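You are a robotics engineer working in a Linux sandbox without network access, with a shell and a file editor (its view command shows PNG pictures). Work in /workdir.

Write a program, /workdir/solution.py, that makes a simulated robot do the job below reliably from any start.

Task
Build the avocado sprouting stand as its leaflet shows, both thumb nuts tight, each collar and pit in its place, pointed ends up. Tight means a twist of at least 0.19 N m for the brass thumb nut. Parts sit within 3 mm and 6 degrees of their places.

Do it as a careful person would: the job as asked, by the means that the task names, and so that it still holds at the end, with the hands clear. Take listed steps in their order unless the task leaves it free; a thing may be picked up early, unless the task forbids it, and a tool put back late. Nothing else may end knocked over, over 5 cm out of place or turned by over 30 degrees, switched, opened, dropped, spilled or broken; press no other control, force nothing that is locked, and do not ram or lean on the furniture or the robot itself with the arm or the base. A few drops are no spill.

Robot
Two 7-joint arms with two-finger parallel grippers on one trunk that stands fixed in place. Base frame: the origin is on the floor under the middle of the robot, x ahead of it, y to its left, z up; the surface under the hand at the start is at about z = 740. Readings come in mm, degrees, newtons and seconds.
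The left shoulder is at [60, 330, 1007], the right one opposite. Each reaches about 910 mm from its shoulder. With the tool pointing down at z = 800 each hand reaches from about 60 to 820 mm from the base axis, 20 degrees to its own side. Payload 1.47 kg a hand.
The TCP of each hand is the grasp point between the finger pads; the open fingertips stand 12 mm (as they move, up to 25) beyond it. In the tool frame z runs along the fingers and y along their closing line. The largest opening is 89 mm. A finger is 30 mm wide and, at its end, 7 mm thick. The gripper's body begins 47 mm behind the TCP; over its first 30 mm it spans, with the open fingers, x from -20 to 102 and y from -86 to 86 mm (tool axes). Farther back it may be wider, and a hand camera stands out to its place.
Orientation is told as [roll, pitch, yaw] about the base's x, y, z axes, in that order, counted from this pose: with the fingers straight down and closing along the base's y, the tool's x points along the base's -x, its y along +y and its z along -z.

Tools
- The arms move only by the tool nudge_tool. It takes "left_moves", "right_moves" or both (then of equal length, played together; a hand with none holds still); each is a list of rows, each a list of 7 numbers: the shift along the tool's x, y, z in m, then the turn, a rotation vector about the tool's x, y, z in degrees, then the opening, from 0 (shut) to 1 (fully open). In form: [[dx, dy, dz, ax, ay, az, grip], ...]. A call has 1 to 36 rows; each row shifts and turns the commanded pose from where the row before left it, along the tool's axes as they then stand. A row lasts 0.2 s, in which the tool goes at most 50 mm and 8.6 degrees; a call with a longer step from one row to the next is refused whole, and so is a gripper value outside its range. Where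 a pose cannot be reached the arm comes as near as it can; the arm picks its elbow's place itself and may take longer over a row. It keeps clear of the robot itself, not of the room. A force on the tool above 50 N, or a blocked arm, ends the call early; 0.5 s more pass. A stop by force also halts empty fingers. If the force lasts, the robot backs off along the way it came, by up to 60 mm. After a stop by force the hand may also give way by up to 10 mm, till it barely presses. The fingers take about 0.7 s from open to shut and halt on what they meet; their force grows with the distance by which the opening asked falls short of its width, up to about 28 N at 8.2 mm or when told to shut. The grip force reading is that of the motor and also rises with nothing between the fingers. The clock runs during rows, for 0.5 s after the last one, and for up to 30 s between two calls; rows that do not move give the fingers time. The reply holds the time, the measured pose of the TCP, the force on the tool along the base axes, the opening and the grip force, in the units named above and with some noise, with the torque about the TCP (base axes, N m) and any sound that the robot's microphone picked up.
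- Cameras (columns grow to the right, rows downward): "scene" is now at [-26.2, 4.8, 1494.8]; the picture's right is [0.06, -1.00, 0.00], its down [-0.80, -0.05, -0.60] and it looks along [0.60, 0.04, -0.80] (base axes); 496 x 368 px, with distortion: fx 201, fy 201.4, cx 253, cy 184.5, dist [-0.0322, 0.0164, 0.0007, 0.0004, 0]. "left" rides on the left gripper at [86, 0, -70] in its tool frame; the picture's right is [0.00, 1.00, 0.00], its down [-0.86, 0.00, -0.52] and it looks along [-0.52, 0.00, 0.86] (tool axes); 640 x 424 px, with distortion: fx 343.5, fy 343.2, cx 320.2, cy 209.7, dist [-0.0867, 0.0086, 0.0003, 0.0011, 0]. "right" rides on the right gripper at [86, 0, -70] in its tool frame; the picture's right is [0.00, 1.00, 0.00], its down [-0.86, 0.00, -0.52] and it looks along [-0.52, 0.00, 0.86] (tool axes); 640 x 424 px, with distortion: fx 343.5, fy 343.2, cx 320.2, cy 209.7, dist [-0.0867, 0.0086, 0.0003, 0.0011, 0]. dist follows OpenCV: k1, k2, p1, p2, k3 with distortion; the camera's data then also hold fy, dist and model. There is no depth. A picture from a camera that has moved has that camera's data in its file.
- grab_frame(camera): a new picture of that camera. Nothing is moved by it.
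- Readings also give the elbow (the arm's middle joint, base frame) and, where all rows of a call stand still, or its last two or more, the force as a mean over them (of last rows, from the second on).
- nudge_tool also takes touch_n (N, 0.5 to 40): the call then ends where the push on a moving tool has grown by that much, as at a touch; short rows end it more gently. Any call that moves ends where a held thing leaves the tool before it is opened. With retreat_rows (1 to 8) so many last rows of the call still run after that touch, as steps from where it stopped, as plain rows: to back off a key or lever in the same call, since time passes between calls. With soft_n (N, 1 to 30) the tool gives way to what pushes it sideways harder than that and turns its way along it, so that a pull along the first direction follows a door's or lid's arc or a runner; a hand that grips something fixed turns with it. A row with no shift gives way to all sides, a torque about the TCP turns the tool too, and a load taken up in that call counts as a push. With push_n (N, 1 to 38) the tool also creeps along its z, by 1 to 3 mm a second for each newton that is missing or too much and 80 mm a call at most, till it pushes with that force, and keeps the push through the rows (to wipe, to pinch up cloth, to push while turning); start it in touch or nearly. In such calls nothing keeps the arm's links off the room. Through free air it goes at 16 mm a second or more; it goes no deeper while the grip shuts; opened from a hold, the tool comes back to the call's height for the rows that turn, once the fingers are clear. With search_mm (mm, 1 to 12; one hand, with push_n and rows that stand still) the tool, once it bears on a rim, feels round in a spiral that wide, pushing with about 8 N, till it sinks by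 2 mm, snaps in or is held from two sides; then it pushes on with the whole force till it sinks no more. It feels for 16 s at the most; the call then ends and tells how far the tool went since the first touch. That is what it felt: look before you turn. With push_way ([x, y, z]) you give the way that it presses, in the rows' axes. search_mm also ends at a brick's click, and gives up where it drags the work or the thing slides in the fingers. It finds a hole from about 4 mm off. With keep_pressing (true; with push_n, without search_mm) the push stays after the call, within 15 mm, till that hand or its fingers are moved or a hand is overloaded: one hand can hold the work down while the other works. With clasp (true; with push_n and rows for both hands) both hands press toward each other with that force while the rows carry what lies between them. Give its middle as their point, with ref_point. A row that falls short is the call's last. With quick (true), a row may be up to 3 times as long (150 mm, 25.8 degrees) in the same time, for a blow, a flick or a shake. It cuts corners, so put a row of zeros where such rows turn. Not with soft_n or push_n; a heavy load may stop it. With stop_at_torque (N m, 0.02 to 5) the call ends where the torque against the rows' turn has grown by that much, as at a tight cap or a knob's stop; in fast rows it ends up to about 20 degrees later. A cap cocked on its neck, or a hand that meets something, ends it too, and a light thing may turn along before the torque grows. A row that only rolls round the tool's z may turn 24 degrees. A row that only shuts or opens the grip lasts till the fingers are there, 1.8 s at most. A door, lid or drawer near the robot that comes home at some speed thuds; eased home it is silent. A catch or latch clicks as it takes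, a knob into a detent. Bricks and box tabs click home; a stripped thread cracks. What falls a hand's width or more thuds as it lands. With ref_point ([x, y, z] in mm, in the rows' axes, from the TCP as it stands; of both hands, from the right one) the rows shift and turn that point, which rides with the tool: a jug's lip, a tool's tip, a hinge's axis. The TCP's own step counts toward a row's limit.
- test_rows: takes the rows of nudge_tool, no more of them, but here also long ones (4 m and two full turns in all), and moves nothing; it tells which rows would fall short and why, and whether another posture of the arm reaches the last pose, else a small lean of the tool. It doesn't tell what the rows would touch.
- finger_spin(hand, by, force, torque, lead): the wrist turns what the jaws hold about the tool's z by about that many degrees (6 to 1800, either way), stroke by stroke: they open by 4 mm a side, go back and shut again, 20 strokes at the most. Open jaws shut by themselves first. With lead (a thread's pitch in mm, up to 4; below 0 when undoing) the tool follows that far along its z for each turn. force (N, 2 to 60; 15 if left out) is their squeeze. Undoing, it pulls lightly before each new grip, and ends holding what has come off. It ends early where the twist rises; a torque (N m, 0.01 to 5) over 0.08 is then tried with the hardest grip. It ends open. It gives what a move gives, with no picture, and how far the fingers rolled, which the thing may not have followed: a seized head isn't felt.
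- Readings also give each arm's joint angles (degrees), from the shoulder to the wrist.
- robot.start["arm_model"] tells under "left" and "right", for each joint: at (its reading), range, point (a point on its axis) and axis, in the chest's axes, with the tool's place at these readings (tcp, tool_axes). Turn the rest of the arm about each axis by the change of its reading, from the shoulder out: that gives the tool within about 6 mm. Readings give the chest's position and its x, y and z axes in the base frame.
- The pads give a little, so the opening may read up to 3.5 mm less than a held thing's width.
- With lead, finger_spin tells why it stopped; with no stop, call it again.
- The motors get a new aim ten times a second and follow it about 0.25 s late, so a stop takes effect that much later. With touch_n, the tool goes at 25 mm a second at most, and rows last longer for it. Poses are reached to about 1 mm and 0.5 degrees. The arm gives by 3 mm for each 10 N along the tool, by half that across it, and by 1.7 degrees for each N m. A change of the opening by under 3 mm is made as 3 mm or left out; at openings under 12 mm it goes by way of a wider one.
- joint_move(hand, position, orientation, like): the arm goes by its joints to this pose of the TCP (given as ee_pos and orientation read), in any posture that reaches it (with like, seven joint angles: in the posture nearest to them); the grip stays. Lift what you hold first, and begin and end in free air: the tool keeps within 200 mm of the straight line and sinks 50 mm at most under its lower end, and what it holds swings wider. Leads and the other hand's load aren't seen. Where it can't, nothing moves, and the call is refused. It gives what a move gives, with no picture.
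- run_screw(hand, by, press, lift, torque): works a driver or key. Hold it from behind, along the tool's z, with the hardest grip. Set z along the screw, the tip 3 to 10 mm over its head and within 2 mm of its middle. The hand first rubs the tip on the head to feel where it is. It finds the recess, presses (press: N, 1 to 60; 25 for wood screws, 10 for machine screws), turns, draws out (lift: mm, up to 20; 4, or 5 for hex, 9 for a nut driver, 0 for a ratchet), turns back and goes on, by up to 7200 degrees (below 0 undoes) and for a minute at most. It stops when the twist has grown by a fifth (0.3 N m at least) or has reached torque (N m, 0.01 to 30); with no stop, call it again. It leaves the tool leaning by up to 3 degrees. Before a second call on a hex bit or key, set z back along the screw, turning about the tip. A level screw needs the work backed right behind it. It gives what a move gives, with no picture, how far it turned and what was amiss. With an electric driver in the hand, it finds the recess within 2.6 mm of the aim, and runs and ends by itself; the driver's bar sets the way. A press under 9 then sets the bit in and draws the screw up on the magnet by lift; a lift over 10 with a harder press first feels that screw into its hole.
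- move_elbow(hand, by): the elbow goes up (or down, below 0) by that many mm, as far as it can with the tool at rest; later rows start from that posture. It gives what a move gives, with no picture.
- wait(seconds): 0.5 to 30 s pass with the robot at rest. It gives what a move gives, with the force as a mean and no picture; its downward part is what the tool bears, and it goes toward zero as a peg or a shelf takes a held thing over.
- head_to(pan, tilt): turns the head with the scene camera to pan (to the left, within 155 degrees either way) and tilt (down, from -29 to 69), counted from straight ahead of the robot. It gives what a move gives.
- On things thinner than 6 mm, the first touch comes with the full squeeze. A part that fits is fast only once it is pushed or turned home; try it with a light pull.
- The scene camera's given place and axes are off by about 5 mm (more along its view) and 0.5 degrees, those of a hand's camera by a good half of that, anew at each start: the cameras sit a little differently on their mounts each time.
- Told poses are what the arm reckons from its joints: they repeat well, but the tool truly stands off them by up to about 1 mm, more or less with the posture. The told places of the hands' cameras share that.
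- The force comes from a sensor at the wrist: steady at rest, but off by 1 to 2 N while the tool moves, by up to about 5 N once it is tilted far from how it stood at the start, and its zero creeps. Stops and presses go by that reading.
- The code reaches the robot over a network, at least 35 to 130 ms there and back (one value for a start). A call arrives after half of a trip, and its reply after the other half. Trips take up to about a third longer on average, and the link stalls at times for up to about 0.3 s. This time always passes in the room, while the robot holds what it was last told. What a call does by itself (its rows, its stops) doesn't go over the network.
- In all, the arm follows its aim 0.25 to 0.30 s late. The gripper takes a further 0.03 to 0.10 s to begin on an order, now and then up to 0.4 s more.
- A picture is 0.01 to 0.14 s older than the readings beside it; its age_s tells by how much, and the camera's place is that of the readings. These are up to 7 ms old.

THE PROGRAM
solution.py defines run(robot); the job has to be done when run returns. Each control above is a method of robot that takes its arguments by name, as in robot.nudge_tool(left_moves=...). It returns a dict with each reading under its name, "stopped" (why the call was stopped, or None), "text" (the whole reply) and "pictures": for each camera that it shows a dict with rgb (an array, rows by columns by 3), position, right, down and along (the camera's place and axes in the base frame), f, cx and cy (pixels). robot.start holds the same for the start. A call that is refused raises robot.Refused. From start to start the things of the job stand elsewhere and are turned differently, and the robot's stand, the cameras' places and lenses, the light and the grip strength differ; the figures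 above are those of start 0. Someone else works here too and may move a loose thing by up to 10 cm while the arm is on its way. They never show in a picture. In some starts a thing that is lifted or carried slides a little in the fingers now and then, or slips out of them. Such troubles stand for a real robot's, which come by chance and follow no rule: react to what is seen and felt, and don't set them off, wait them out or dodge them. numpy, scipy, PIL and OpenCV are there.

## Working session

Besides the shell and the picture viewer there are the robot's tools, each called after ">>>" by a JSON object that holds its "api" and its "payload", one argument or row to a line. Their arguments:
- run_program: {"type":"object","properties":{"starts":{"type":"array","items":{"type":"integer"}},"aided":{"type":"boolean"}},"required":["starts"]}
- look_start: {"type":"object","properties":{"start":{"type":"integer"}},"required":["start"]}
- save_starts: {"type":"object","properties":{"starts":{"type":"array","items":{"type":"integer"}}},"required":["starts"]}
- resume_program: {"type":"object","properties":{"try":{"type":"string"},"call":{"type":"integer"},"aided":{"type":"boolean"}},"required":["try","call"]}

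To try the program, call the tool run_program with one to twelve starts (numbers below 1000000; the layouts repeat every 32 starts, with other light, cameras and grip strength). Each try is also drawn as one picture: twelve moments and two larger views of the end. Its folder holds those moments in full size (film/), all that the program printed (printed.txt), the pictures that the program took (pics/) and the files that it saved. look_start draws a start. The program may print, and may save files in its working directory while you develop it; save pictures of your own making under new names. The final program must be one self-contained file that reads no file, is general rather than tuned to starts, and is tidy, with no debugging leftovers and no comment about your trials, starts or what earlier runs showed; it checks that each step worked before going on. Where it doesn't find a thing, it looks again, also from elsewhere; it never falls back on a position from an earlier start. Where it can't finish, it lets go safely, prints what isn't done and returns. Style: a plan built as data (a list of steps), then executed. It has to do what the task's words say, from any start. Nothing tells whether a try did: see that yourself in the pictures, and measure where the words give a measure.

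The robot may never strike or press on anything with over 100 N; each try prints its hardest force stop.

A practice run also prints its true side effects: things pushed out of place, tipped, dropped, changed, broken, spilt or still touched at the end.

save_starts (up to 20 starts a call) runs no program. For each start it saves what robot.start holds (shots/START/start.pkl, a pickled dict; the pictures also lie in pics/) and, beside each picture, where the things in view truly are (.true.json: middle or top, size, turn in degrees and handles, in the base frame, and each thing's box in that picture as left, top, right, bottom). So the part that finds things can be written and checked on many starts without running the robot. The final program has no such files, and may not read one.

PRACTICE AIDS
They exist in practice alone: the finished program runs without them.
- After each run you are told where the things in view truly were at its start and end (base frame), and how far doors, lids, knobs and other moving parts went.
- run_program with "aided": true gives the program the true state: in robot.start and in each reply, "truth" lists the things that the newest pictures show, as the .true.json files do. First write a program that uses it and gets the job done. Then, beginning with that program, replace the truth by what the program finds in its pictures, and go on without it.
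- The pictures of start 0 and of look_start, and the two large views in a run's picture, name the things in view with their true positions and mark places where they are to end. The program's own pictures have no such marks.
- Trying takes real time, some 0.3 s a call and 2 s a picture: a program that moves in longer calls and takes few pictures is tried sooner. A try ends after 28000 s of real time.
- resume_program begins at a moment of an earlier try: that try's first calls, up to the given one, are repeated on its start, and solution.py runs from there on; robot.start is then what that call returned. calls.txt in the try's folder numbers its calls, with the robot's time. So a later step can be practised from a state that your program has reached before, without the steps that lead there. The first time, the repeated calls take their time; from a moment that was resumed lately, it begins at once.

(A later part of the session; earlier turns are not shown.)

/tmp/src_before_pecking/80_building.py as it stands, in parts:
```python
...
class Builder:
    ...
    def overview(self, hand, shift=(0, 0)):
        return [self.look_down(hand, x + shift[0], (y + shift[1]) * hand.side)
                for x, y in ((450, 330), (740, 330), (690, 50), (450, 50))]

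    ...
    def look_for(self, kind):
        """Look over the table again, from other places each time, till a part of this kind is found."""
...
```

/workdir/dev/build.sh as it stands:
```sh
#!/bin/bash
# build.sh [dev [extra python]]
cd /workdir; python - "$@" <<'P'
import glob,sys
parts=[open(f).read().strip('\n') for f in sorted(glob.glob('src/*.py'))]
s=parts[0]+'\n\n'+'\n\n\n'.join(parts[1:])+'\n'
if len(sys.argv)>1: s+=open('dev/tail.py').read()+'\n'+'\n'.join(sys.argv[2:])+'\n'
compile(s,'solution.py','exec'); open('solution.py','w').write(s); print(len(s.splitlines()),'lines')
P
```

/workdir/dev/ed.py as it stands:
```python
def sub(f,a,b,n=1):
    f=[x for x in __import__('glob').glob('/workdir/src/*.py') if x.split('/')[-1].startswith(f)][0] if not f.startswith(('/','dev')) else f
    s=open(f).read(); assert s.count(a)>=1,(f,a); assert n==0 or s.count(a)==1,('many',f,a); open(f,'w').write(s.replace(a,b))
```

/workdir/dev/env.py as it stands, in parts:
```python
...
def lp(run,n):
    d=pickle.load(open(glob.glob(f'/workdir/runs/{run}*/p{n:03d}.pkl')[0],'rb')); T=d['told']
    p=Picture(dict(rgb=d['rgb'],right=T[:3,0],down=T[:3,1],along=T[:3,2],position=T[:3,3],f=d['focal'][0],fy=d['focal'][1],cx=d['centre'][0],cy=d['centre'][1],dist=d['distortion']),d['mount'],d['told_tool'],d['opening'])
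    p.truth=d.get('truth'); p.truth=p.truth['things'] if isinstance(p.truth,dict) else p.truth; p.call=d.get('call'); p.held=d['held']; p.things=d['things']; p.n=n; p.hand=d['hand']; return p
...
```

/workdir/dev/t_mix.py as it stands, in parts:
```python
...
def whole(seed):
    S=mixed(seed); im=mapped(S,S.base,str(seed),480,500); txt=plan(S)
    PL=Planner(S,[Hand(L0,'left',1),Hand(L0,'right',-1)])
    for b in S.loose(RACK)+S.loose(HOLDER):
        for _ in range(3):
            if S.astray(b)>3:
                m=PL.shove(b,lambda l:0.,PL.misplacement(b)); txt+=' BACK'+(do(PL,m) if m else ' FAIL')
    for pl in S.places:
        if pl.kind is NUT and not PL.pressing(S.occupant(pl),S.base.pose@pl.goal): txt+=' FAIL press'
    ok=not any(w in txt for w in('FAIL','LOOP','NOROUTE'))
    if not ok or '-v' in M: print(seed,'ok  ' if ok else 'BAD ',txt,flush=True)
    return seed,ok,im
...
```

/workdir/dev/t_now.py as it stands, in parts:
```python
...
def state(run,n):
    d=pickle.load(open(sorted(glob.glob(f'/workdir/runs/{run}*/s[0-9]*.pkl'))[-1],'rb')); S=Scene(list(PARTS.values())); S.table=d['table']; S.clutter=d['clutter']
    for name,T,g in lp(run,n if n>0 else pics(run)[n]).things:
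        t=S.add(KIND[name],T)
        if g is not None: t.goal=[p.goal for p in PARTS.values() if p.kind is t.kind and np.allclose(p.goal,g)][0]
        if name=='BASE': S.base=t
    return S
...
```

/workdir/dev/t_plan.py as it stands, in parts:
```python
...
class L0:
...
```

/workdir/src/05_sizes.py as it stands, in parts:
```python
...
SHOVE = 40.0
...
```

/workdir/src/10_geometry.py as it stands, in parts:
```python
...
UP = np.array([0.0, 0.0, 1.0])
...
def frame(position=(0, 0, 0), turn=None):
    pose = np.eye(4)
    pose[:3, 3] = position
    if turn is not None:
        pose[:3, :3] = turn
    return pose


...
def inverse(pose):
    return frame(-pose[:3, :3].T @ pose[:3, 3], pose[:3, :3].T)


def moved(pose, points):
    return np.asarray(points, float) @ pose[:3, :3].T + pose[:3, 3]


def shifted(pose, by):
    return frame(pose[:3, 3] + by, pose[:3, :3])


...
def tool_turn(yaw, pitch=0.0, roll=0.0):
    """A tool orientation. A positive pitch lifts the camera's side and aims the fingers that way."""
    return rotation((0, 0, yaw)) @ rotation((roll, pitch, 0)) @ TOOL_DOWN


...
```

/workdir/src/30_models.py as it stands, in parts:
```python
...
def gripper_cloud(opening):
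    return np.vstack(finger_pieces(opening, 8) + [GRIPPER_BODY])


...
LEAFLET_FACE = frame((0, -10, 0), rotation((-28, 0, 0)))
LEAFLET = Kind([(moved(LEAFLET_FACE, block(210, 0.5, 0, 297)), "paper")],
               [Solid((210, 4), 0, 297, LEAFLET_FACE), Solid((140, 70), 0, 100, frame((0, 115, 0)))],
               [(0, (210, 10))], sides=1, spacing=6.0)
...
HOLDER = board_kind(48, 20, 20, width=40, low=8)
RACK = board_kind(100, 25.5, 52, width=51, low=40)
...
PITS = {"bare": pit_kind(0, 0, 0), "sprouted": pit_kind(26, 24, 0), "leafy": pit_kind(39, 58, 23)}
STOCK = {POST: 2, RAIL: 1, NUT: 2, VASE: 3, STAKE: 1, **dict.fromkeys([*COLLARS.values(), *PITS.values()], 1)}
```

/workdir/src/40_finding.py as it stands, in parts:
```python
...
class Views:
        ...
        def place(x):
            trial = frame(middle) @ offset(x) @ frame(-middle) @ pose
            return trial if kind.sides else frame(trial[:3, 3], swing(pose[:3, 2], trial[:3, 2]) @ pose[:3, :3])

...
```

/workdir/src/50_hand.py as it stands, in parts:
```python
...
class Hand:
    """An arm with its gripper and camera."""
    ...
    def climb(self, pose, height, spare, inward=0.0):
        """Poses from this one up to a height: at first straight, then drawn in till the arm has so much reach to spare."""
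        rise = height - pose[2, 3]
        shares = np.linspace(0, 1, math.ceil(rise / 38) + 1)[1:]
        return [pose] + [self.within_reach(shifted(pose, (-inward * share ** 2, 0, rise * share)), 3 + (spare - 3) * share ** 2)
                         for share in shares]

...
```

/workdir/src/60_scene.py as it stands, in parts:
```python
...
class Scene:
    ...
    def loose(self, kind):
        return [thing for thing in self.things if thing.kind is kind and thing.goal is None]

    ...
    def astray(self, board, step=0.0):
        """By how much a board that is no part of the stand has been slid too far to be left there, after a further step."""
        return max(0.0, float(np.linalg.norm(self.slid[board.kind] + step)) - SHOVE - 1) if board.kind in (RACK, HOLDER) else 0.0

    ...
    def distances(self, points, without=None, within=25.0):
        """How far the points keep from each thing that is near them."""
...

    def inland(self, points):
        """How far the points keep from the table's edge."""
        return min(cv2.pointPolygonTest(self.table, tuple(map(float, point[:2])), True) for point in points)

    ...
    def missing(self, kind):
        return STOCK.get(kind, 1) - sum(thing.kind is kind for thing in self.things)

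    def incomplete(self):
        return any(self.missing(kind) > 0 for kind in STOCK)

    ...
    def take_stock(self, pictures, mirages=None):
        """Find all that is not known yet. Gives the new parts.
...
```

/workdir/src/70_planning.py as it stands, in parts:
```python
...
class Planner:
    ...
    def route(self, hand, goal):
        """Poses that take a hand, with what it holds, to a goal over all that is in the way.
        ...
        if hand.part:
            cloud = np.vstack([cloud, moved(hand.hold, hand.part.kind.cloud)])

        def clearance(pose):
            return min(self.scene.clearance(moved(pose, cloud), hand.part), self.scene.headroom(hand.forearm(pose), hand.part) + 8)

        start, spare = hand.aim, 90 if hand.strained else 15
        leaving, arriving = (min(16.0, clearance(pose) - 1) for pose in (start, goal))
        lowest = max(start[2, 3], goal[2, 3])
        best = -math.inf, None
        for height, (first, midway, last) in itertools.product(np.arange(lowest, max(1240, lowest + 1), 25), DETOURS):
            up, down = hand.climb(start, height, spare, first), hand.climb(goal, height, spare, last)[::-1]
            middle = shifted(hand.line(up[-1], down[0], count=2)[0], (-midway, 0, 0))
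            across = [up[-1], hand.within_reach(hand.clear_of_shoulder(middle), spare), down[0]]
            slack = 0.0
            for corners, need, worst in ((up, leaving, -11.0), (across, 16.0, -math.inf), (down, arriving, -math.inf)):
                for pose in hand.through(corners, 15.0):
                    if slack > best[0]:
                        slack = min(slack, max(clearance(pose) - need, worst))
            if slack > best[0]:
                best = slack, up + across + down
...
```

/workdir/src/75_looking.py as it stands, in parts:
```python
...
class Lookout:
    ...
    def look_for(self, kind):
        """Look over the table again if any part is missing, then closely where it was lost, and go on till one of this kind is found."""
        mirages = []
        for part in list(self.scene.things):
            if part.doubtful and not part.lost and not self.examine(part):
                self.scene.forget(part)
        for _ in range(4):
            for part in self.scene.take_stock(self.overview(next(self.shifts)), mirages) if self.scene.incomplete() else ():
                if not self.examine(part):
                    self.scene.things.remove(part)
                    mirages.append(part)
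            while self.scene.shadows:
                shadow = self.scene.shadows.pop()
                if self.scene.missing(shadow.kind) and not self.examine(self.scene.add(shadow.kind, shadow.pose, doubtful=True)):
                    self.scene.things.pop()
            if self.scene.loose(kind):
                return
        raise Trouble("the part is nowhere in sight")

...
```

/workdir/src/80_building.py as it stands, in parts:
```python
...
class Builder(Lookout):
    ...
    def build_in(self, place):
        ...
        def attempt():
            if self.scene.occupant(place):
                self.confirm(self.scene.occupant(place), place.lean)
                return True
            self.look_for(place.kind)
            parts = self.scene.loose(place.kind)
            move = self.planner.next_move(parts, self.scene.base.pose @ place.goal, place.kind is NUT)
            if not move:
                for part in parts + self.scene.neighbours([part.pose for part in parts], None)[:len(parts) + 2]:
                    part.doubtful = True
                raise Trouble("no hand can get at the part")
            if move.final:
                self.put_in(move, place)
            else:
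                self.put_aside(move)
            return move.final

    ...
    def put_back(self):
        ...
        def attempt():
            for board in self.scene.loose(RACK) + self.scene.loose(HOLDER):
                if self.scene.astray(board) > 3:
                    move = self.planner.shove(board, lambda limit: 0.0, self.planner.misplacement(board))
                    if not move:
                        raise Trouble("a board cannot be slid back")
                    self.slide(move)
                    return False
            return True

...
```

View /workdir/pics/m.png

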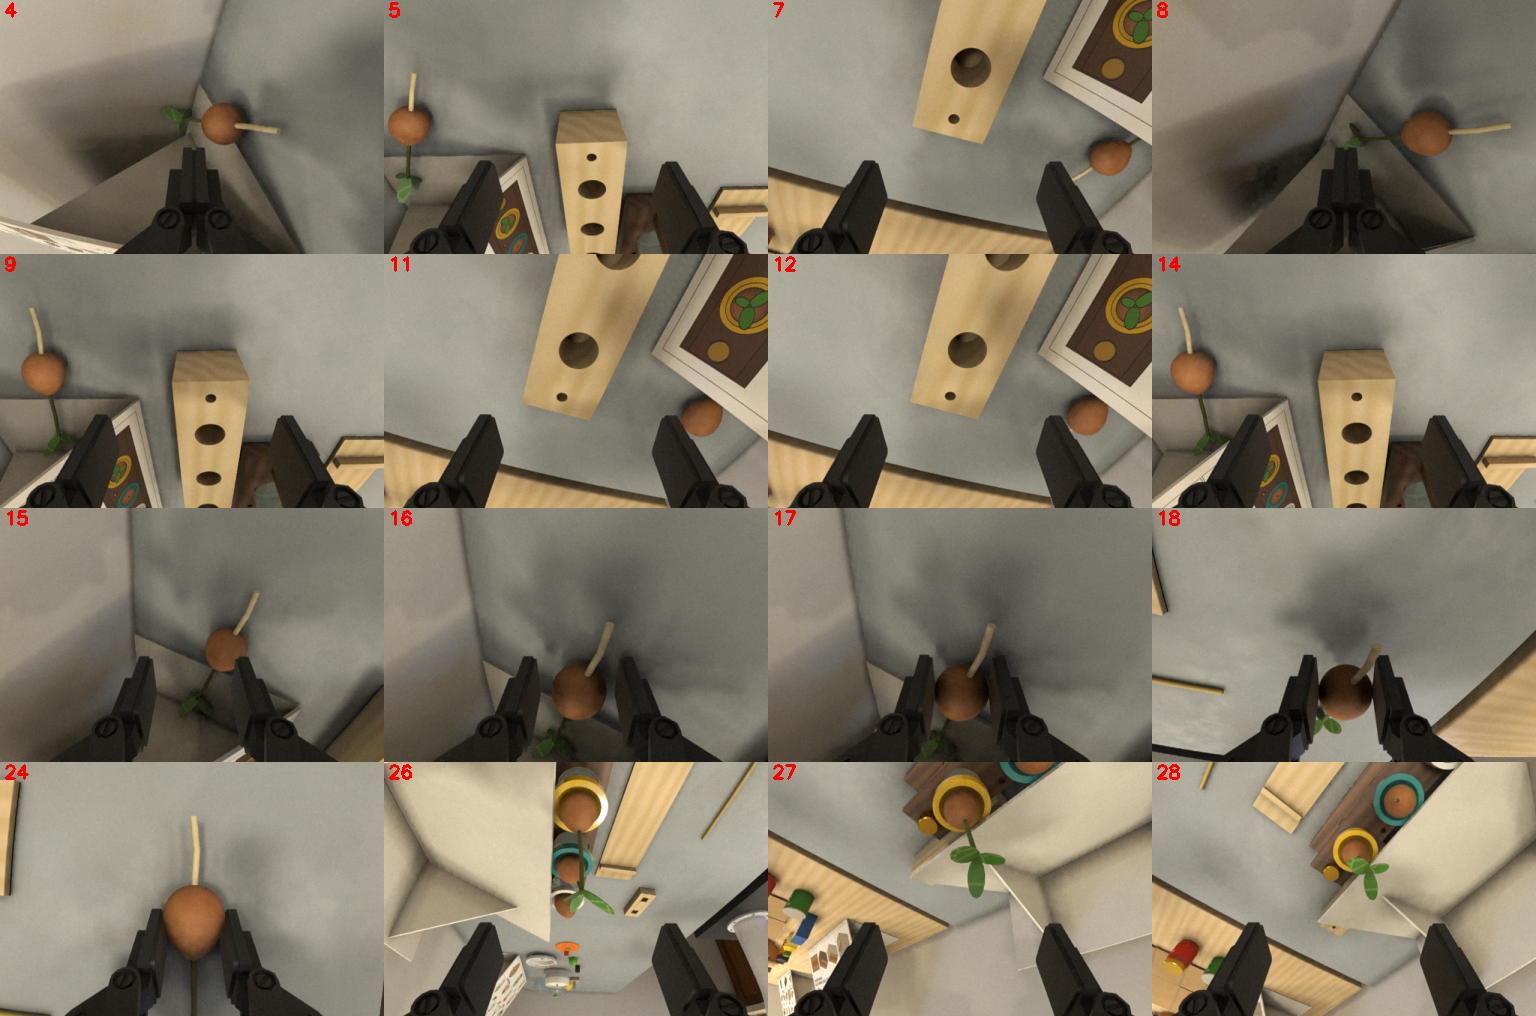

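```bash
cd /workdir && sed -n 86,135p src/30_models.py; sed -n 174,181p src/30_models.py; cat dev/t_fuzz.py; cat dev/t_now.py
```

```text
    rims: outlines of dark holes in its upper face. bores: (radius, from, to, centre) of holes to see through.
    width: its width between the pads. low: the height on it that the fingers reach down to.
    sides: in how many turns about its axis it is the same (0 if round).
    seen: the least merit of a fit that shows it; glimpsed: the same where it is expected.
    """

    def __init__(self, pieces, solids, slices=(), lines=(), rims=(), bores=(), width=0.0, low=0.0, sides=0, spacing=1.5,
                 layer=None, foliage=(), seen=0.9, glimpsed=0.9):
        self.pieces, self.slices, self.lines, self.rims, self.bores = pieces, slices, lines, rims, bores
        self.solids = [*solids, *foliage]
        self.width, self.low, self.sides, self.spacing = width, low, sides, spacing
        self.seen, self.glimpsed = seen, glimpsed
        self.layer = layer or pieces[0][1]
        self.height = max(points[:, 2].max() for points, _ in pieces)
        self.core, self.cloud = (np.vstack([solid.cloud() for solid in group]) for group in (solids, self.solids))
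        self.middle = PIT_BELLY if self.layer == "pit" else (pieces[0][0][:, 2].min() + pieces[0][0][:, 2].max()) / 2

    @property
    def stands(self):
        """Whether it stands safely on the bare table."""
        return self.layer != "pit" and self.height < 3 * self.width

    def rest(self, posture):
        """Its pose on a level, with its middle over the origin: upright, on its side and pointing along x, or upside down."""
        return frame(((0, 0, 0), (-self.middle, 0, self.width / 2), (0, 0, self.height))[posture], rotation((0, 90 * posture, 0)))

    def settled(self, pose):
        """The pose in which it rests on the table if it nearly does so at this one; else this pose."""
        posture, middle = posture_of(pose), moved(pose, (0, 0, self.middle))
        rest = flat(*middle[:2], TABLE, heading(pose[:, 2 * (posture == 1)])) @ self.rest(posture)
        near = angle_between(pose[:3, 2], rest[:3, 2]) < 8 and -8 < middle[2] - moved(rest, (0, 0, self.middle))[2] < 3
        return rest if near and self.layer != "pit" and posture else pose

    def reversed(self, pose):
        """The pose with the thing turned end for end in the same room."""
        return pose @ frame((0, 0, 2 * self.middle), rotation((0, 180, 0)))

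    def shape(self, pose):
        return [moved(pose, points) for points, _ in self.pieces]

    def outline(self, picture, pose):
        edges = outline_edges(picture, pose, self.pieces, self.spacing)
        eye = moved(inverse(pose), picture.eye)
        for corners in self.rims:
            if eye[2] > corners[0, 2] + 15:
                edges.append(loop_edges(corners, "dark", 1.0, 1.5 if len(corners) == 4 else 0.0))
        for radius, low, high, centre in self.bores:
            bore = loop_edges(ring(radius, high, centre, 48), self.layer, 4.0, inward=False)
            wall_in_view = np.sum((bore.points[:, :2] - centre) * (eye - bore.points)[:, :2], 1) < 0
            bore.points[wall_in_view, 2] = low


VASE_HOLES = [(BORE, (x, 0)) for x in (-VASE_X, 0, VASE_X)]
LEAFLET_FACE = frame((0, -10, 0), rotation((-28, 0, 0)))
LEAFLET = Kind([(moved(LEAFLET_FACE, block(210, 0.5, 0, 297)), "paper")],
               [Solid((210, 4), 0, 297, LEAFLET_FACE), Solid((140, 70), 0, 100, frame((0, 115, 0)))],
               [(0, (210, 10))], sides=1, spacing=6.0)
REST = board_kind(141, 39, 6)
# t_fuzz.py KINDS first count [-v]: random falls, planned offline. Failures are drawn to pics/m.png
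import sys; sys.argv,B=sys.argv[:1],sys.argv[1:]
exec(open('/workdir/dev/t_now.py').read())
STEPS=dict(POST=(0,1),NUT=(3,4),VASE=(5,6,7),COLLAR=(8,9,10),PIT=(11,12),LEAFY=(13,),STAKE=(14,))
def saved(f):
    d=pickle.load(open(f,'rb')); S=Scene(list(PARTS.values())); S.table=d['table']; S.clutter=d['clutter']
    for n,v in d['things']:
        t=S.add(KIND[n],v['pose']); t.home=v.get('home',t.pose)
        if v['goal'] is not None: t.goal=[p.goal for p in PARTS.values() if p.kind is t.kind and np.allclose(p.goal,v['goal'])][0]
        if n=='BASE': S.base=t
    return S
RUNS=[r for r in sorted(glob.glob('/workdir/runs/01[89]*')+glob.glob('/workdir/runs/02[01]*')) if os.path.exists(r+'/s05.pkl')]
def case(name,seed):
    g=np.random.default_rng([seed,len(name)])
    while True:
        step=int(g.choice(STEPS[name])); f=f'{g.choice(RUNS)}/s{step:02d}.pkl'
        if not os.path.exists(f): continue
        S=saved(f); place=S.places[step]; k=place.kind
        if S.occupant(place) or len(S.loose(k))!=sum(p.kind is k for p in S.places[step:]): continue
        part=S.loose(k)[g.integers(len(S.loose(k)))]
        a,b=part.pose[:3,3],(S.base.pose@place.goal)[:3,3]; at=a+(b-a)*(g.random() if g.random()<.35 else 0)
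        u=g.random(); post='up' if k.height<30 and u<.3 else 'down' if k.height<30 and u<.9 else 'side'
        T={'up':np.eye(4),'down':frame((0,0,k.height),rotation((180,0,0))),'side':k.rest(1)}[post]
        for _ in range(60):
            P=flat(*(at[:2]+g.normal(0,35,2)),TABLE,g.uniform(0,360))
            if min(S.distances(moved(P@T,k.core)+2.5*UP,part).values(),default=9)>1: break
        else: continue
        way=compass(g.uniform(0,360)) if post!='side' or k.layer=='pit' else P[:3,1]*g.choice([-1,1])
        for d in range(int(g.exponential(70 if k is not POST else 20))):
            Q=shifted(P,way)
            if min(S.distances(moved(Q@T,k.core)+2.5*UP,part).values(),default=9)<0.3 or S.inland(Q[None,:3,3])<30: break
            P=Q
        part.pose=P@T
        return S,part,step,post
def solve(S,part,step):
    PL=Planner(S,[Hand(L0,'left',1),Hand(L0,'right',-1)]); out=[]; t0=time.time()
    for pl in S.places[step:]:
        if pl.kind is not part.kind: break
        for _ in range(7):
            m=PL.next_move(S.loose(pl.kind),S.base.pose@pl.goal,pl.kind is NUT)
            if not m: return False,' '.join(out)+' [%.0fs]'%(time.time()-t0)
            r=do(PL,m); out.append(desc(m)+r)
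            if m.final: m.part.goal=pl.goal; break
            if m.part.kind.height<30 and m.goal[2,3]>745 and m.part.movable: m.part.pose=shifted(m.goal,(TABLE-moved(m.goal,m.part.kind.core)[:,2].min())*UP)
        else: return False,'LOOP '+' '.join(out)
    return 'NOROUTE' not in ' '.join(out),' '.join(out)+' [%.0fs]'%(time.time()-t0)
def mapped(S,part,label,half=200,px=380):
    im=np.full((px,px,3),255,np.uint8); c=moved(part.pose,(0,0,part.kind.middle))
    f=lambda P:np.c_[px/2-(P[:,1]-c[1])*px/2/half,px/2-(P[:,0]-c[0])*px/2/half].astype(np.int32)
    cv2.polylines(im,[f(S.table)],True,(150,150,150))
    for t in sorted(S.things,key=lambda t:t.pose[2,3]):
        for s in t.kind.solids: cv2.polylines(im,[cv2.convexHull(f(moved(t.pose,s.cloud(6))))],True,(0,0,255) if t is part else (0,0,0) if not t.movable else (200,100,0))
    cv2.putText(im,f'{label} {c[0]:.0f},{c[1]:.0f}',(4,14),0,.45,(0,0,255)); cv2.rectangle(im,(0,0),(px-1,px-1),(0,200,0)); return im
def one(a):
    name,seed=a; S,part,step,post=case(name,seed); im=mapped(S,part,f'{name}{seed} {post}'); c=moved(part.pose,(0,0,part.kind.middle))
    ok,txt=solve(S,part,step); return name,seed,ok,f'{name}{seed} {post} {c[:2].round()} {txt}',im
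__name__='__main__'; one.__module__='__main__'
if B:
    import multiprocessing as mp
    todo=[(n,s) for n in B[0].split(',') for s in ([int(x) for x in B[1].split(',') if x] if ',' in B[1] else range(int(B[1]),int(B[1])+int(B[2])))]
    with mp.Pool(os.cpu_count()) as P: R=P.map(one,todo,1)
    for r in R:
        if not r[2] or '-v' in B: print('ok  ' if r[2] else 'FAIL',r[3])
    for n in B[0].split(','): print(n,sum(r[2] for r in R if r[0]==n),'of',sum(r[0]==n for r in R))
    bad=[r[4] for r in R if not r[2]][:16]
    if bad: tile(bad,4)
# t_now.py RUN pic step [n]: plan from the things noted with a picture
import sys; sys.argv,A=sys.argv[:1],sys.argv[1:]
__name__='x'; exec(open('/workdir/dev/t_plan.py').read())
def state(run,n):
    d=pickle.load(open(sorted(glob.glob(f'/workdir/runs/{run}*/s[0-9]*.pkl'))[-1],'rb')); S=Scene(list(PARTS.values())); S.table=d['table']; S.clutter=d['clutter']
    for name,T,g in lp(run,n if n>0 else pics(run)[n]).things:
        t=S.add(KIND[name],T)
        if g is not None: t.goal=[p.goal for p in PARTS.values() if p.kind is t.kind and np.allclose(p.goal,g)][0]
        if name=='BASE': S.base=t
    return S
if len(A)>2:
    S=state(A[0],int(A[1])); print(plan(S,int(A[2]),int(A[2])+(int(A[3]) if len(A)>3 else 1),room=False,verbose=True))
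```

```bash
cd /workdir && cat dev/t_plan.py; cat > /tmp/a.py <<'E'
import sys; sys.argv=sys.argv[:1]
exec(open('/workdir/dev/t_now.py').read())
S=state('043_start298',17); p=lp('043_start298',17); h=Hand(L0,'right',-1); PL=Planner(S,[Hand(L0,'left',1),h])
part=S.loose(PITS['leafy'])[0]; h.part=part; h.hold=p.held[1]; h.aim=shifted(p.tool,10*UP); h.asked=25
L0.reply['right_gripper_width']=35
lf=S.loose(LEAFLET)[0]
for T in PL.route(h,frame((497.3,-234.8,797.2),tool_turn(-165.9,-9.1,0.8))):
    print(T[:3,3].round(),'part-leaflet',round(S.distances(moved(T@h.hold,part.kind.cloud),part).get(lf,25),1),'gripper-leaflet',round(S.distances(moved(T,gripper_cloud(35)),part).get(lf,25),1))
E
python /tmp/a.py
```

```text
# t_plan.py layouts.. : plan whole job on truth scenes (both leafy directions)
exec(open('/workdir/dev/env.py').read())
NAME={id(v):k for k,v in KIND.items()}
class L0:
    reply={f'{h}_{k}':v for h,sg in(('left',1),('right',-1)) for k,v in (('ee_pos',[412,330*sg,1046]),('orientation',[0,31,180]),('gripper_width',88.8))}
def truth_scene(s,sign=0):
    L=layout(s); S=Scene(); S.table=np.array([[235,-590],[1000,-590],[1000,650],[235,650]],np.float32)
    for t in L:
        n=t['name']; x,y,z=t['centre']; F=flat(x,y,TABLE,t['yaw'])
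        if n=='sprouting stand base': S.base=S.add(BASE,F)
        elif n=='stand post': S.add(POST,shifted(F,5*UP))
        elif n=='vase rail': S.add(RAIL,shifted(F,(z-744.5+1)*UP))
        elif n=='glass vase': S.add(VASE,F)
        elif 'collar' in n: S.add(COLLARS[n.split()[0]],F)
        elif 'nut' in n: S.add(NUT,F)
        elif n=='rail rest': S.add(REST,F)
        elif n.startswith('bare'):
            R=S.add(RACK,F@frame((10,0,0))).pose
            for k,nm in((PITS['bare'],'bare'),(PITS['sprouted'],'sprouted'),(STAKE,'stake')): S.add(k,R@frame(RACK_SEATS[nm]))
        elif n.startswith('leafy'):
            d=compass(t['yaw']-90+180*sign); S.add(PITS['leafy'],frame(np.array([x,y,max(z,757.5)])-41*d,swing(UP,d)))
    P=[p.pose for p in S.loose(POST)]
    if len(P)==2: S.add(HOLDER,flat(*(P[0]+P[1])[:2,3]/2,TABLE,heading(P[1][:3,3]-P[0][:3,3])))
    for y in (0,60,120,180,-60,-120):
        T=flat(798,S.base.pose[1,3]+y,TABLE,-90)
        if S.clearance(moved(T,LEAFLET.cloud)+[0,0,10])>2: S.add(LEAFLET,T); break
    return S
def desc(m): return f"RAKE{(m.goal-m.pick.tool)[:2,3].round()}{tool_angles(m.pick.tool[:3,:3]).round()}az{heading(m.pick.tool[:3,2]):.0f}c{m.cost:.0f}" if m.grip in RAKES else f"{NAME[id(m.part.kind)][:4]}{'' if m.final else '>T'}:{m.hand.name[0]}{tool_angles(m.pick.tool[:3,:3])[1]:.0f}/{tool_angles(m.place.tool[:3,:3])[1]:.0f}c{m.cost:.0f}"
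def do(PL,m):
    if m.part.kind in (RACK,BASE,HOLDER):
        d=(m.goal-m.part.pose)[:2,3].round(); PL.scene.slid[m.part.kind][:2]+=d; PL.scene.carry(m.part,m.goal); return str(d)
    h=m.hand; h.aim=shifted(m.pick.tool,PL.rise(m.part,m.part.pose)*UP); h.part=m.part; h.hold=inverse(m.grip.tool); h.asked=m.part.kind.width; L0.reply[h.name+'_gripper_width']=h.asked
    try: PL.route(h,shifted(m.place.tool,PL.rise(m.part,m.goal)*UP)); r=''
    except Trouble: r='NOROUTE'
    h.part=None; m.part.pose=m.goal; return r
def plan(S,first=0,last=99,room=True,verbose=False):
    PL=Planner(S,[Hand(L0,'left',1),Hand(L0,'right',-1)]); out=[]; places=list(PARTS.values()); t0=time.time(); slow=0
    for _ in range(4*room):
        m=PL.room_making(places)
        if not m: break
        out.append('ROOM '+desc(m)+do(PL,m))
    for pl in places[first:last]:
        if not S.loose(pl.kind): out.append('no'+NAME[id(pl.kind)]); S.add(pl.kind,S.base.pose@pl.goal).goal=pl.goal; continue
        for _ in range(5):
            t1=time.time(); m=PL.next_move(S.loose(pl.kind),S.base.pose@pl.goal,pl.kind is NUT); slow=max(slow,time.time()-t1)
            if not m: out.append('FAIL '+NAME[id(pl.kind)]); p=S.loose(pl.kind)[0]; p.pose=S.base.pose@pl.goal; p.goal=pl.goal; break
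            r=do(PL,m)
            if verbose or r or m.cost>45 or not m.final and m.part.kind is not NUT: out.append(desc(m)+r)
            if m.final: m.part.goal=pl.goal; break
            if tilt(m.goal)>45 and m.part.kind.height<30 or m.goal[2,3]>745 and m.part.kind.stands: m.part.pose=shifted(m.goal,-TURNING_ROOM*UP)
        else: out.append('LOOP')
    return ' '.join(out)+' [%.0fs max %.0f]'%(time.time()-t0,slow)
def real_scene(s):
    for f in sorted(glob.glob('/workdir/runs/01[4-9]*/s00.pkl')+glob.glob('/workdir/runs/0[2-9]*/[rs]00.pkl')+glob.glob('/workdir/scenes/*/s00.pkl')):
        if int(f.split('start')[-1].split('/')[0])%32==s:
            d=pickle.load(open(f,'rb')); S=Scene(); S.table=d['table']
            for n,v in d['things']:
                t=S.add(KIND[n],v['pose'])
                if n=='BASE': S.base=t
            return S
if __name__=='__main__':
  for s in map(int,sys.argv[1:]):
        S=real_scene(s); print(s,'R' if S else 'T',plan(S or truth_scene(s,0)),flush=True)
[ 869. -227.  823.] part-leaflet 2.4 gripper-leaflet 24.0
[ 869. -227.  858.] part-leaflet 2.4 gripper-leaflet 25.0
[ 869. -227.  894.] part-leaflet -3.6 gripper-leaflet 25.0
[ 869. -227.  930.] part-leaflet -3.7 gripper-leaflet 25.0
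[ 864. -228.  965.] part-leaflet -3.5 gripper-leaflet 25.0
[ 853. -229. 1001.] part-leaflet 15.9 gripper-leaflet 25
[ 839. -231. 1037.] part-leaflet 25.0 gripper-leaflet 25
[ 823. -233. 1072.] part-leaflet 25.0 gripper-leaflet 25
[ 799. -234. 1072.] part-leaflet 25.0 gripper-leaflet 25
[ 776. -234. 1072.] part-leaflet 25.0 gripper-leaflet 25
[ 753. -234. 1072.] part-leaflet 25 gripper-leaflet 25
[ 730. -234. 1072.] part-leaflet 25 gripper-leaflet 25
[ 706. -234. 1072.] part-leaflet 25 gripper-leaflet 25
[ 683. -234. 1072.] part-leaflet 25 gripper-leaflet 25
[ 660. -234. 1072.] part-leaflet 25 gripper-leaflet 25
[ 637. -234. 1072.] part-leaflet 25 gripper-leaflet 25
[ 613. -234. 1072.] part-leaflet 25 gripper-leaflet 25
[ 590. -234. 1072.] part-leaflet 25 gripper-leaflet 25
[ 567. -235. 1072.] part-leaflet 25 gripper-leaflet 25
[ 544. -235. 1072.] part-leaflet 25 gripper-leaflet 25
[ 521. -235. 1072.] part-leaflet 25 gripper-leaflet 25
[ 497. -235. 1072.] part-leaflet 25 gripper-leaflet 25
[ 497. -235. 1038.] part-leaflet 25 gripper-leaflet 25
[ 497. -235. 1003.] part-leaflet 25 gripper-leaflet 25
[ 497. -235.  969.] part-leaflet 25 gripper-leaflet 25
[ 497. -235.  935.] part-leaflet 25 gripper-leaflet 25
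[ 497. -235.  900.] part-leaflet 25 gripper-leaflet 25
[ 497. -235.  866.] part-leaflet 25 gripper-leaflet 25
[ 497. -235.  832.] part-leaflet 25 gripper-leaflet 25
[ 497. -235.  797.] part-leaflet 25 gripper-leaflet 25
```

```bash
cd /workdir; ls runs/*/film.png | tr '\n' ' '; ls runs/042_start266/film runs/041_start339 runs/040_start324
```

```text
runs/004_start1/film.png runs/005_start1/film.png runs/006_start1/film.png runs/007_start33/film.png runs/007_start34/film.png runs/008_start34/film.png runs/008_start35/film.png runs/008_start39/film.png runs/008_start41/film.png runs/008_start42/film.png runs/008_start48/film.png runs/008_start50/film.png runs/008_start55/film.png runs/011_start2/film.png runs/012_start2/film.png runs/012_start4/film.png runs/012_start5/film.png runs/014_start64/film.png runs/014_start67/film.png runs/014_start70/film.png runs/014_start71/film.png runs/015_start36/film.png runs/015_start40/film.png runs/015_start45/film.png runs/015_start46/film.png runs/015_start47/film.png runs/015_start51/film.png runs/015_start53/film.png runs/015_start54/film.png runs/015_start61/film.png runs/017_start100/film.png runs/017_start96/film.png runs/018_start101/film.png runs/018_start104/film.png runs/018_start107/film.png runs/018_start97/film.png runs/018_start98/film.png runs/018_start99/film.png runs/019_start131/film.png runs/019_start135/film.png runs/019_start140/film.png runs/019_start141/film.png runs/019_start155/film.png runs/019_start158/film.png runs/020_start166/film.png runs/020_start169/film.png runs/020_start174/film.png runs/020_start175/film.png runs/020_start176/film.png runs/020_start177/film.png runs/020_start178/film.png runs/020_start179/film.png runs/021_start166/film.png runs/021_start169/film.png runs/021_start174/film.png runs/021_start175/film.png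 runs/021_start176/film.png runs/021_start178/film.png runs/021_start180/film.png runs/021_start181/film.png runs/022_start178/film.png runs/023_start178/film.png runs/024_start182/film.png runs/024_start183/film.png runs/024_start184/film.png runs/024_start185/film.png runs/024_start186/film.png runs/024_start188/film.png runs/024_start189/film.png runs/024_start191/film.png runs/025_start193/film.png runs/025_start195/film.png runs/025_start196/film.png runs/025_start199/film.png runs/025_start201/film.png runs/025_start205/film.png runs/025_start215/film.png runs/025_start223/film.png runs/026_start226/film.png runs/026_start229/film.png runs/026_start230/film.png runs/026_start232/film.png runs/026_start235/film.png runs/026_start236/film.png runs/026_start238/film.png runs/026_start239/film.png runs/027_start224/film.png runs/027_start240/film.png runs/027_start241/film.png runs/027_start242/film.png runs/027_start243/film.png runs/027_start244/film.png runs/027_start245/film.png runs/027_start246/film.png runs/028_start245/film.png runs/029_start245/film.png runs/030_start247/film.png runs/030_start248/film.png runs/030_start249/film.png runs/030_start250/film.png runs/030_start251/film.png runs/030_start252/film.png runs/030_start253/film.png runs/030_start254/film.png runs/031_start254/film.png runs/032_start255/film.png runs/032_start256/film.png runs/032_start259/film.png runs/032_start260/film.png runs/032_start262/film.png runs/032_start263/film.png runs/032_start266/film.png runs/032_start286/film.png runs/033_start286/film.png runs/034_start263/film.png runs/035_start300/film.png runs/035_start301/film.png runs/035_start302/film.png runs/035_start303/film.png runs/035_start304/film.png runs/035_start305/film.png runs/035_start306/film.png runs/035_start307/film.png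 runs/036_start308/film.png runs/036_start309/film.png runs/036_start310/film.png runs/036_start311/film.png runs/036_start312/film.png runs/036_start313/film.png runs/036_start314/film.png runs/036_start315/film.png runs/037_start313/film.png runs/038_start313/film.png runs/039_start316/film.png runs/039_start317/film.png runs/039_start318/film.png runs/039_start319/film.png runs/039_start320/film.png runs/039_start321/film.png runs/039_start322/film.png runs/039_start323/film.png runs/040_start324/film.png runs/040_start325/film.png runs/040_start326/film.png runs/040_start327/film.png runs/040_start328/film.png runs/040_start329/film.png runs/040_start330/film.png runs/040_start331/film.png runs/041_start332/film.png runs/041_start333/film.png runs/041_start334/film.png runs/041_start335/film.png runs/041_start336/film.png runs/041_start337/film.png runs/041_start338/film.png runs/041_start339/film.png runs/042_start266/film.png runs/042_start298/film.png runs/043_start298/film.png runs/040_start324:
calls.txt
film.png
printed.txt
solution.py

runs/041_start339:
calls.txt
film.png
printed.txt
solution.py

runs/042_start266/film:
00_0s.png
01_40s.png
02_71s.png
03_120s.png
04_180s.png
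05_256s.png
06_461s.png
07_824s.png
08_1125s.png
09_1486s.png
10_1648s.png
11_1766s.png
```

```bash
cd /workdir && cat > dev/ends.py <<'E'
# ends.py cols scale pattern..: last small moment of each film -> pics/m.png
import sys,glob,cv2,numpy as np
fs=[f for p in sys.argv[3:] for f in sorted(glob.glob(f'/workdir/runs/{p}*/film.png'))]; c=int(sys.argv[1]); s=float(sys.argv[2]); ims=[]
for f in fs:
    im=cv2.resize(cv2.imread(f)[420:560,1020:1220],None,fx=s,fy=s,interpolation=cv2.INTER_CUBIC); cv2.putText(im,f.split('/')[-2].replace('start',''),(2,12),0,.42,(0,0,200),1); ims.append(im)
ims+=[0*ims[0]]*(-len(ims)%c); cv2.imwrite('/workdir/pics/m.png',np.vstack([np.hstack(ims[i:i+c]) for i in range(0,len(ims),c)]))
E
python dev/ends.py 7 1.0 035 036 039 040 041 042
```

```text
(no output)
```

View /workdir/pics/m.png

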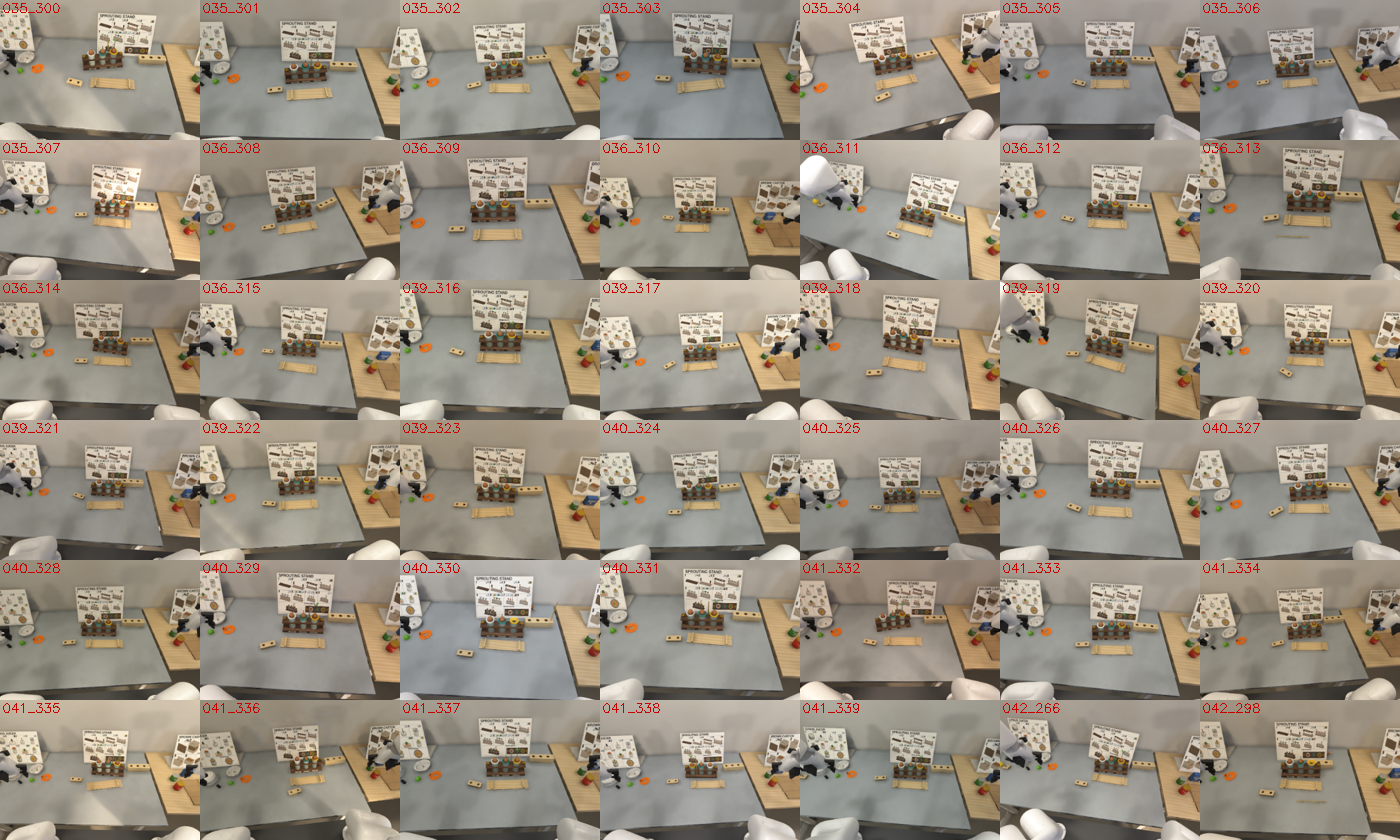

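```bash
cd /workdir && grep -n "def find_rack" -A22 src/40_finding.py; grep -n "def find(" -A14 src/40_finding.py; grep -n "def find_leaflet" -A28 src/40_finding.py; grep -n "astray" src/*.py; grep -n "BOARD_YAWS" src/*.py
```

```text
197:    def find_rack(self):
198-        """The rack is told by the pits and the stake that stand in it."""
199-        pits = self.find(PITS["bare"], TABLE + RACK_SEATS["bare"][2], 3)
200-        guesses = [flat(*pit[:2, 3], TABLE, heading(other[:3, 3] - pit[:3, 3])) @ frame((-RACK_SEATS["bare"][0], 0, 0))
201-                   for pit in pits for other in pits if 50 < gap(pit, other) < 70]
202-        fits = [self.fit(RACK, guess) for guess in guesses]
203-        for _, guess in () if best_of(fits, 0.3) else self.guesses(RACK.layer, RACK.slices, TABLE, 3, BOARD_YAWS):
204-            pose, agreement = self.fit(RACK, guess, reaches=(16, 8, 4, 2))
205-            ways = pose, pose @ flat(0, 0, 0, 180)
206-            fits.append((max(ways, key=lambda way: self.fit(STAKE, way @ frame(RACK_SEATS["stake"]))[1]), agreement))
207-        return best_of(fits, 0.3)
208-
209-    def lying_poses(self, kind, foot=TABLE):
210-        """Where a part may be lying on its side, each as (pose, merit); a pit's shoot and root tell which way it points."""
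211-        pit = kind.layer == "pit"
212-        halves = 16 if pit else (np.ptp(kind.pieces[0][0][:, 2]) / 2, max(kind.width / 2, 4.5))
213-        fits = []
214-        for score, guess in self.guesses(kind.layer, [(kind.width / 2, halves)], foot, 3, (0,) if pit else BOARD_YAWS):
215-            yaws = range(0, 360, 45) if pit else (0, 180)
216-            if len(kind.solids) > 3:
217-                belly = moved(guess, (0, 0, PIT_BELLY))
218-                root, stem = (np.linspace(*np.sort(solid.corners[[0, -1], 2]), 12)[2:, None] - PIT_BELLY for solid in kind.solids[3:5])
219-                yaws = [max(range(0, 360, 3), key=lambda yaw: 2 * self.mean("stem", belly + stem * compass(yaw)).sum()
148:    def find(self, kind, foot=TABLE, count=1, yaws=(0,), least=0.24, **fitting):
149-        """The poses of up to so many upright things of a kind, as far as their outlines bear them out."""
150-        fits = []
151-        for score, guess in self.guesses(kind.layer, kind.slices, foot, count + 3, yaws):
152-            turns = (0, 30, 60) if kind.sides == 4 else (0,)
153-            pose, agreement = max((self.fit(kind, guess @ flat(0, 0, 0, yaw), **fitting) for yaw in turns), key=second)
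154-            fits.append((pose, score * math.sqrt(agreement)))
155-        found = []
156-        for pose, merit in sorted(fits, key=second, reverse=True):
157-            if merit > least and all(gap(pose, other) > kind.width - 4 for other in found):
158-                found.append(pose)
159-        return found[:count]
160-
161-    def stake_hole(self, kind, pose, quarters=QUARTERS):
162-        """The quarter of a board in which its stake hole shows, as the signs of x and y."""
175:    def find_leaflet(self):
176-        return self.find(LEAFLET, yaws=np.arange(-110, -69, 2), spread=(30, 30, 0.3, 0.01, 0.01, 10), reaches=(24, 12, 6, 3), least=0.1)
177-
178-    def leaflets_beside(self, pose):
179-        """The leaflets of other kits that stand in a row with this one, as far as their near edges show."""
180-        found, along = [], np.arange(260.0, 800.0, 5)
181-        for side in (-1, 1):
182-            points = np.stack(np.meshgrid(side * along, [0.0], np.arange(20.0, 100.0, 10), indexing="ij"), -1)[:, 0]
183-            paper = ndimage.minimum_filter1d(self.mean("paper", moved(pose @ LEAFLET_FACE, points)).mean(1), 9)
184-            if paper.max() > 0.4:
185-                found.append(pose @ frame((side * (along[np.argmax(paper > 0.4)] - 30 + 210), 0, 0)))
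186-        return found
187-
188-    def find_base(self):
189-        return [self.facing(BASE, pose) for pose in self.find(BASE, yaws=BOARD_YAWS, spread=(10, 10, 1, 0.01, 0.01, 10))]
190-
191-    def find_rail(self):
192-        """The rail may lie aslant on other things."""
193-        fits = [self.fit(RAIL, guess @ frame(turn=rotation((roll, 0, 0))), (10, 10, 10, 10, 10, 10), (12, 6, 3, 2))
194-                for _, guess in self.guesses(RAIL.layer, RAIL.slices, TABLE + 10, 2, BOARD_YAWS) for roll in (0, -20, 20)]
195-        return [self.facing(RAIL, pose) for pose in best_of(fits, 0.4)]
196-
197-    def find_rack(self):
198-        """The rack is told by the pits and the stake that stand in it."""
199-        pits = self.find(PITS["bare"], TABLE + RACK_SEATS["bare"][2], 3)
200-        guesses = [flat(*pit[:2, 3], TABLE, heading(other[:3, 3] - pit[:3, 3])) @ frame((-RACK_SEATS["bare"][0], 0, 0))
201-                   for pit in pits for other in pits if 50 < gap(pit, other) < 70]
202-        fits = [self.fit(RACK, guess) for guess in guesses]
203-        for _, guess in () if best_of(fits, 0.3) else self.guesses(RACK.layer, RACK.slices, TABLE, 3, BOARD_YAWS):
src/60_scene.py:87:    def astray(self, board, step=0.0):
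src/70_planning.py:227:        astray = self.scene.astray(board, step)
src/70_planning.py:228:        return 30 * (astray > 0) + astray + max(0.0, 150 - self.scene.inland(board.pose[None, :3, 3] + step)) / 5
src/80_building.py:407:                if self.scene.astray(board) > 3:
src/40_finding.py:3:BOARD_YAWS = np.arange(0, 180, 4)
src/40_finding.py:189:        return [self.facing(BASE, pose) for pose in self.find(BASE, yaws=BOARD_YAWS, spread=(10, 10, 1, 0.01, 0.01, 10))]
src/40_finding.py:194:                for _, guess in self.guesses(RAIL.layer, RAIL.slices, TABLE + 10, 2, BOARD_YAWS) for roll in (0, -20, 20)]
src/40_finding.py:203:        for _, guess in () if best_of(fits, 0.3) else self.guesses(RACK.layer, RACK.slices, TABLE, 3, BOARD_YAWS):
src/40_finding.py:214:        for score, guess in self.guesses(kind.layer, [(kind.width / 2, halves)], foot, 3, (0,) if pit else BOARD_YAWS):
src/60_scene.py:244:        note(REST, lambda count: views.find(REST, yaws=BOARD_YAWS))
```

```bash
cd /workdir && python - <<'E'
exec(open('dev/ed.py').read())
sub('60','''    def inland(self, points):''','''    def from_under(self, tool, cloud):
        """Poses from this one on that take the tool's points out from under a leaflet beside it: first up, then sideways."""
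        for face in (leaflet.pose @ LEAFLET_FACE for leaflet in self.loose(LEAFLET)):
            aside, (x, y, z) = (inverse(face) @ tool)[0, 3], moved(inverse(face) @ tool, cloud).T
            room = -y / face[2, 1]
            under = (y > 15) & (np.abs(x) < 220) & (z + room * face[2, 2] < 320)
            if under.any() and abs(aside) > 190:
                raised = shifted(tool, np.clip(room[under].min() - 40, 0, 80) * UP)
                return [tool, raised, shifted(raised, math.copysign(230 - np.abs(x[under]).min(), aside) * face[:3, 0])]
        return [tool]

    def inland(self, points):''')
sub('70','''        lowest = max(start[2, 3], goal[2, 3])
''','''        (*way_out, start), (*way_in, goal) = (self.scene.from_under(pose, cloud) for pose in (start, goal))
        lowest = max(start[2, 3], goal[2, 3])
''')
sub('70','''            up, down = hand.climb(start, height, spare, first), hand.climb(goal, height, spare, last)[::-1]
''','''            up, down = way_out + hand.climb(start, height, spare, first), (way_in + hand.climb(goal, height, spare, last))[::-1]
''')
sub('60','''    def astray(self, board, step=0.0):
        """By how much a board that is no part of the stand has been slid too far to be left there, after a further step."""
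        return max(0.0, float(np.linalg.norm(self.slid[board.kind] + step)) - SHOVE - 1) if board.kind in (RACK, HOLDER) else 0.0''','''    def astray(self, kind, step=0.0):
        """By how much a board that is no part of the stand has been slid too far to be left there, after a further step."""
        return max(0.0, float(np.linalg.norm(self.slid[kind] + step)) - SHOVE - 1) if kind in (RACK, HOLDER) else 0.0''')
sub('70','astray = self.scene.astray(board, step)','astray = self.scene.astray(board.kind, step)')
sub('80','''            for board in self.scene.loose(RACK) + self.scene.loose(HOLDER):
                if self.scene.astray(board) > 3:
                    move =''','''            for kind in (RACK, HOLDER):
                if self.scene.astray(kind) > 3:
                    board = self.look_for(kind)[0]
                    move =''')
sub('80','''            self.look_for(place.kind)
            parts = self.scene.loose(place.kind)
''','''            parts = self.look_for(place.kind)
''')
sub('75','''        """Look over the table again if any part is missing, then closely where it was lost, and go on till one of this kind is found."""''',
'''        """The loose things of a kind. If any part is missing, the table is looked over again, then the spot where it was lost."""''')
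sub('75','''            for part in self.scene.take_stock(self.overview(next(self.shifts)), mirages) if self.scene.incomplete() else ():''',
'''            for part in self.scene.take_stock(self.overview(next(self.shifts)), mirages) if self.scene.incomplete(kind) else ():''')
sub('75','''            if self.scene.loose(kind):
                return
''','''            if self.scene.loose(kind):
                return self.scene.loose(kind)
''')
sub('60','''    def incomplete(self):
        return any(self.missing(kind) > 0 for kind in STOCK)''','''    def incomplete(self, wanted):
        return any(self.missing(kind) > 0 for kind in (*STOCK, wanted))''')
E
grep -n "incomplete\|astray" src/*.py dev/*.py | grep -v "^src/60"; sed -i 's/S.astray(b)/S.astray(b.kind)/' dev/t_mix.py; dev/build.sh dev; python /tmp/a.py | head -16
```

```text
src/70_planning.py:227:        astray = self.scene.astray(board.kind, step)
src/70_planning.py:228:        return 30 * (astray > 0) + astray + max(0.0, 150 - self.scene.inland(board.pose[None, :3, 3] + step)) / 5
src/75_looking.py:127:            for part in self.scene.take_stock(self.overview(next(self.shifts)), mirages) if self.scene.incomplete(kind) else ():
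src/80_building.py:406:                if self.scene.astray(kind) > 3:
dev/t_mix.py:28:            if S.astray(b)>3:
2762 lines
[ 869. -227.  817.] part-leaflet 2.4 gripper-leaflet 21.9
[ 869. -227.  846.] part-leaflet 2.4 gripper-leaflet 25.0
[ 870. -256.  846.] part-leaflet 14.8 gripper-leaflet 25
[ 871. -286.  846.] part-leaflet 16.8 gripper-leaflet 25
[ 871. -315.  846.] part-leaflet 25.0 gripper-leaflet 25
[ 871. -315.  871.] part-leaflet 21.4 gripper-leaflet 25
[ 833. -310.  871.] part-leaflet 16.7 gripper-leaflet 25
[ 795. -305.  871.] part-leaflet 25.0 gripper-leaflet 25
[ 756. -300.  871.] part-leaflet 25.0 gripper-leaflet 25
[ 718. -295.  871.] part-leaflet 25 gripper-leaflet 25
[ 679. -290.  871.] part-leaflet 25 gripper-leaflet 25
[ 641. -285.  871.] part-leaflet 25 gripper-leaflet 25
[ 603. -280.  871.] part-leaflet 25 gripper-leaflet 25
[ 564. -275.  871.] part-leaflet 25 gripper-leaflet 25
[ 555. -269.  871.] part-leaflet 25 gripper-leaflet 25
[ 545. -263.  871.] part-leaflet 25 gripper-leaflet 25
```

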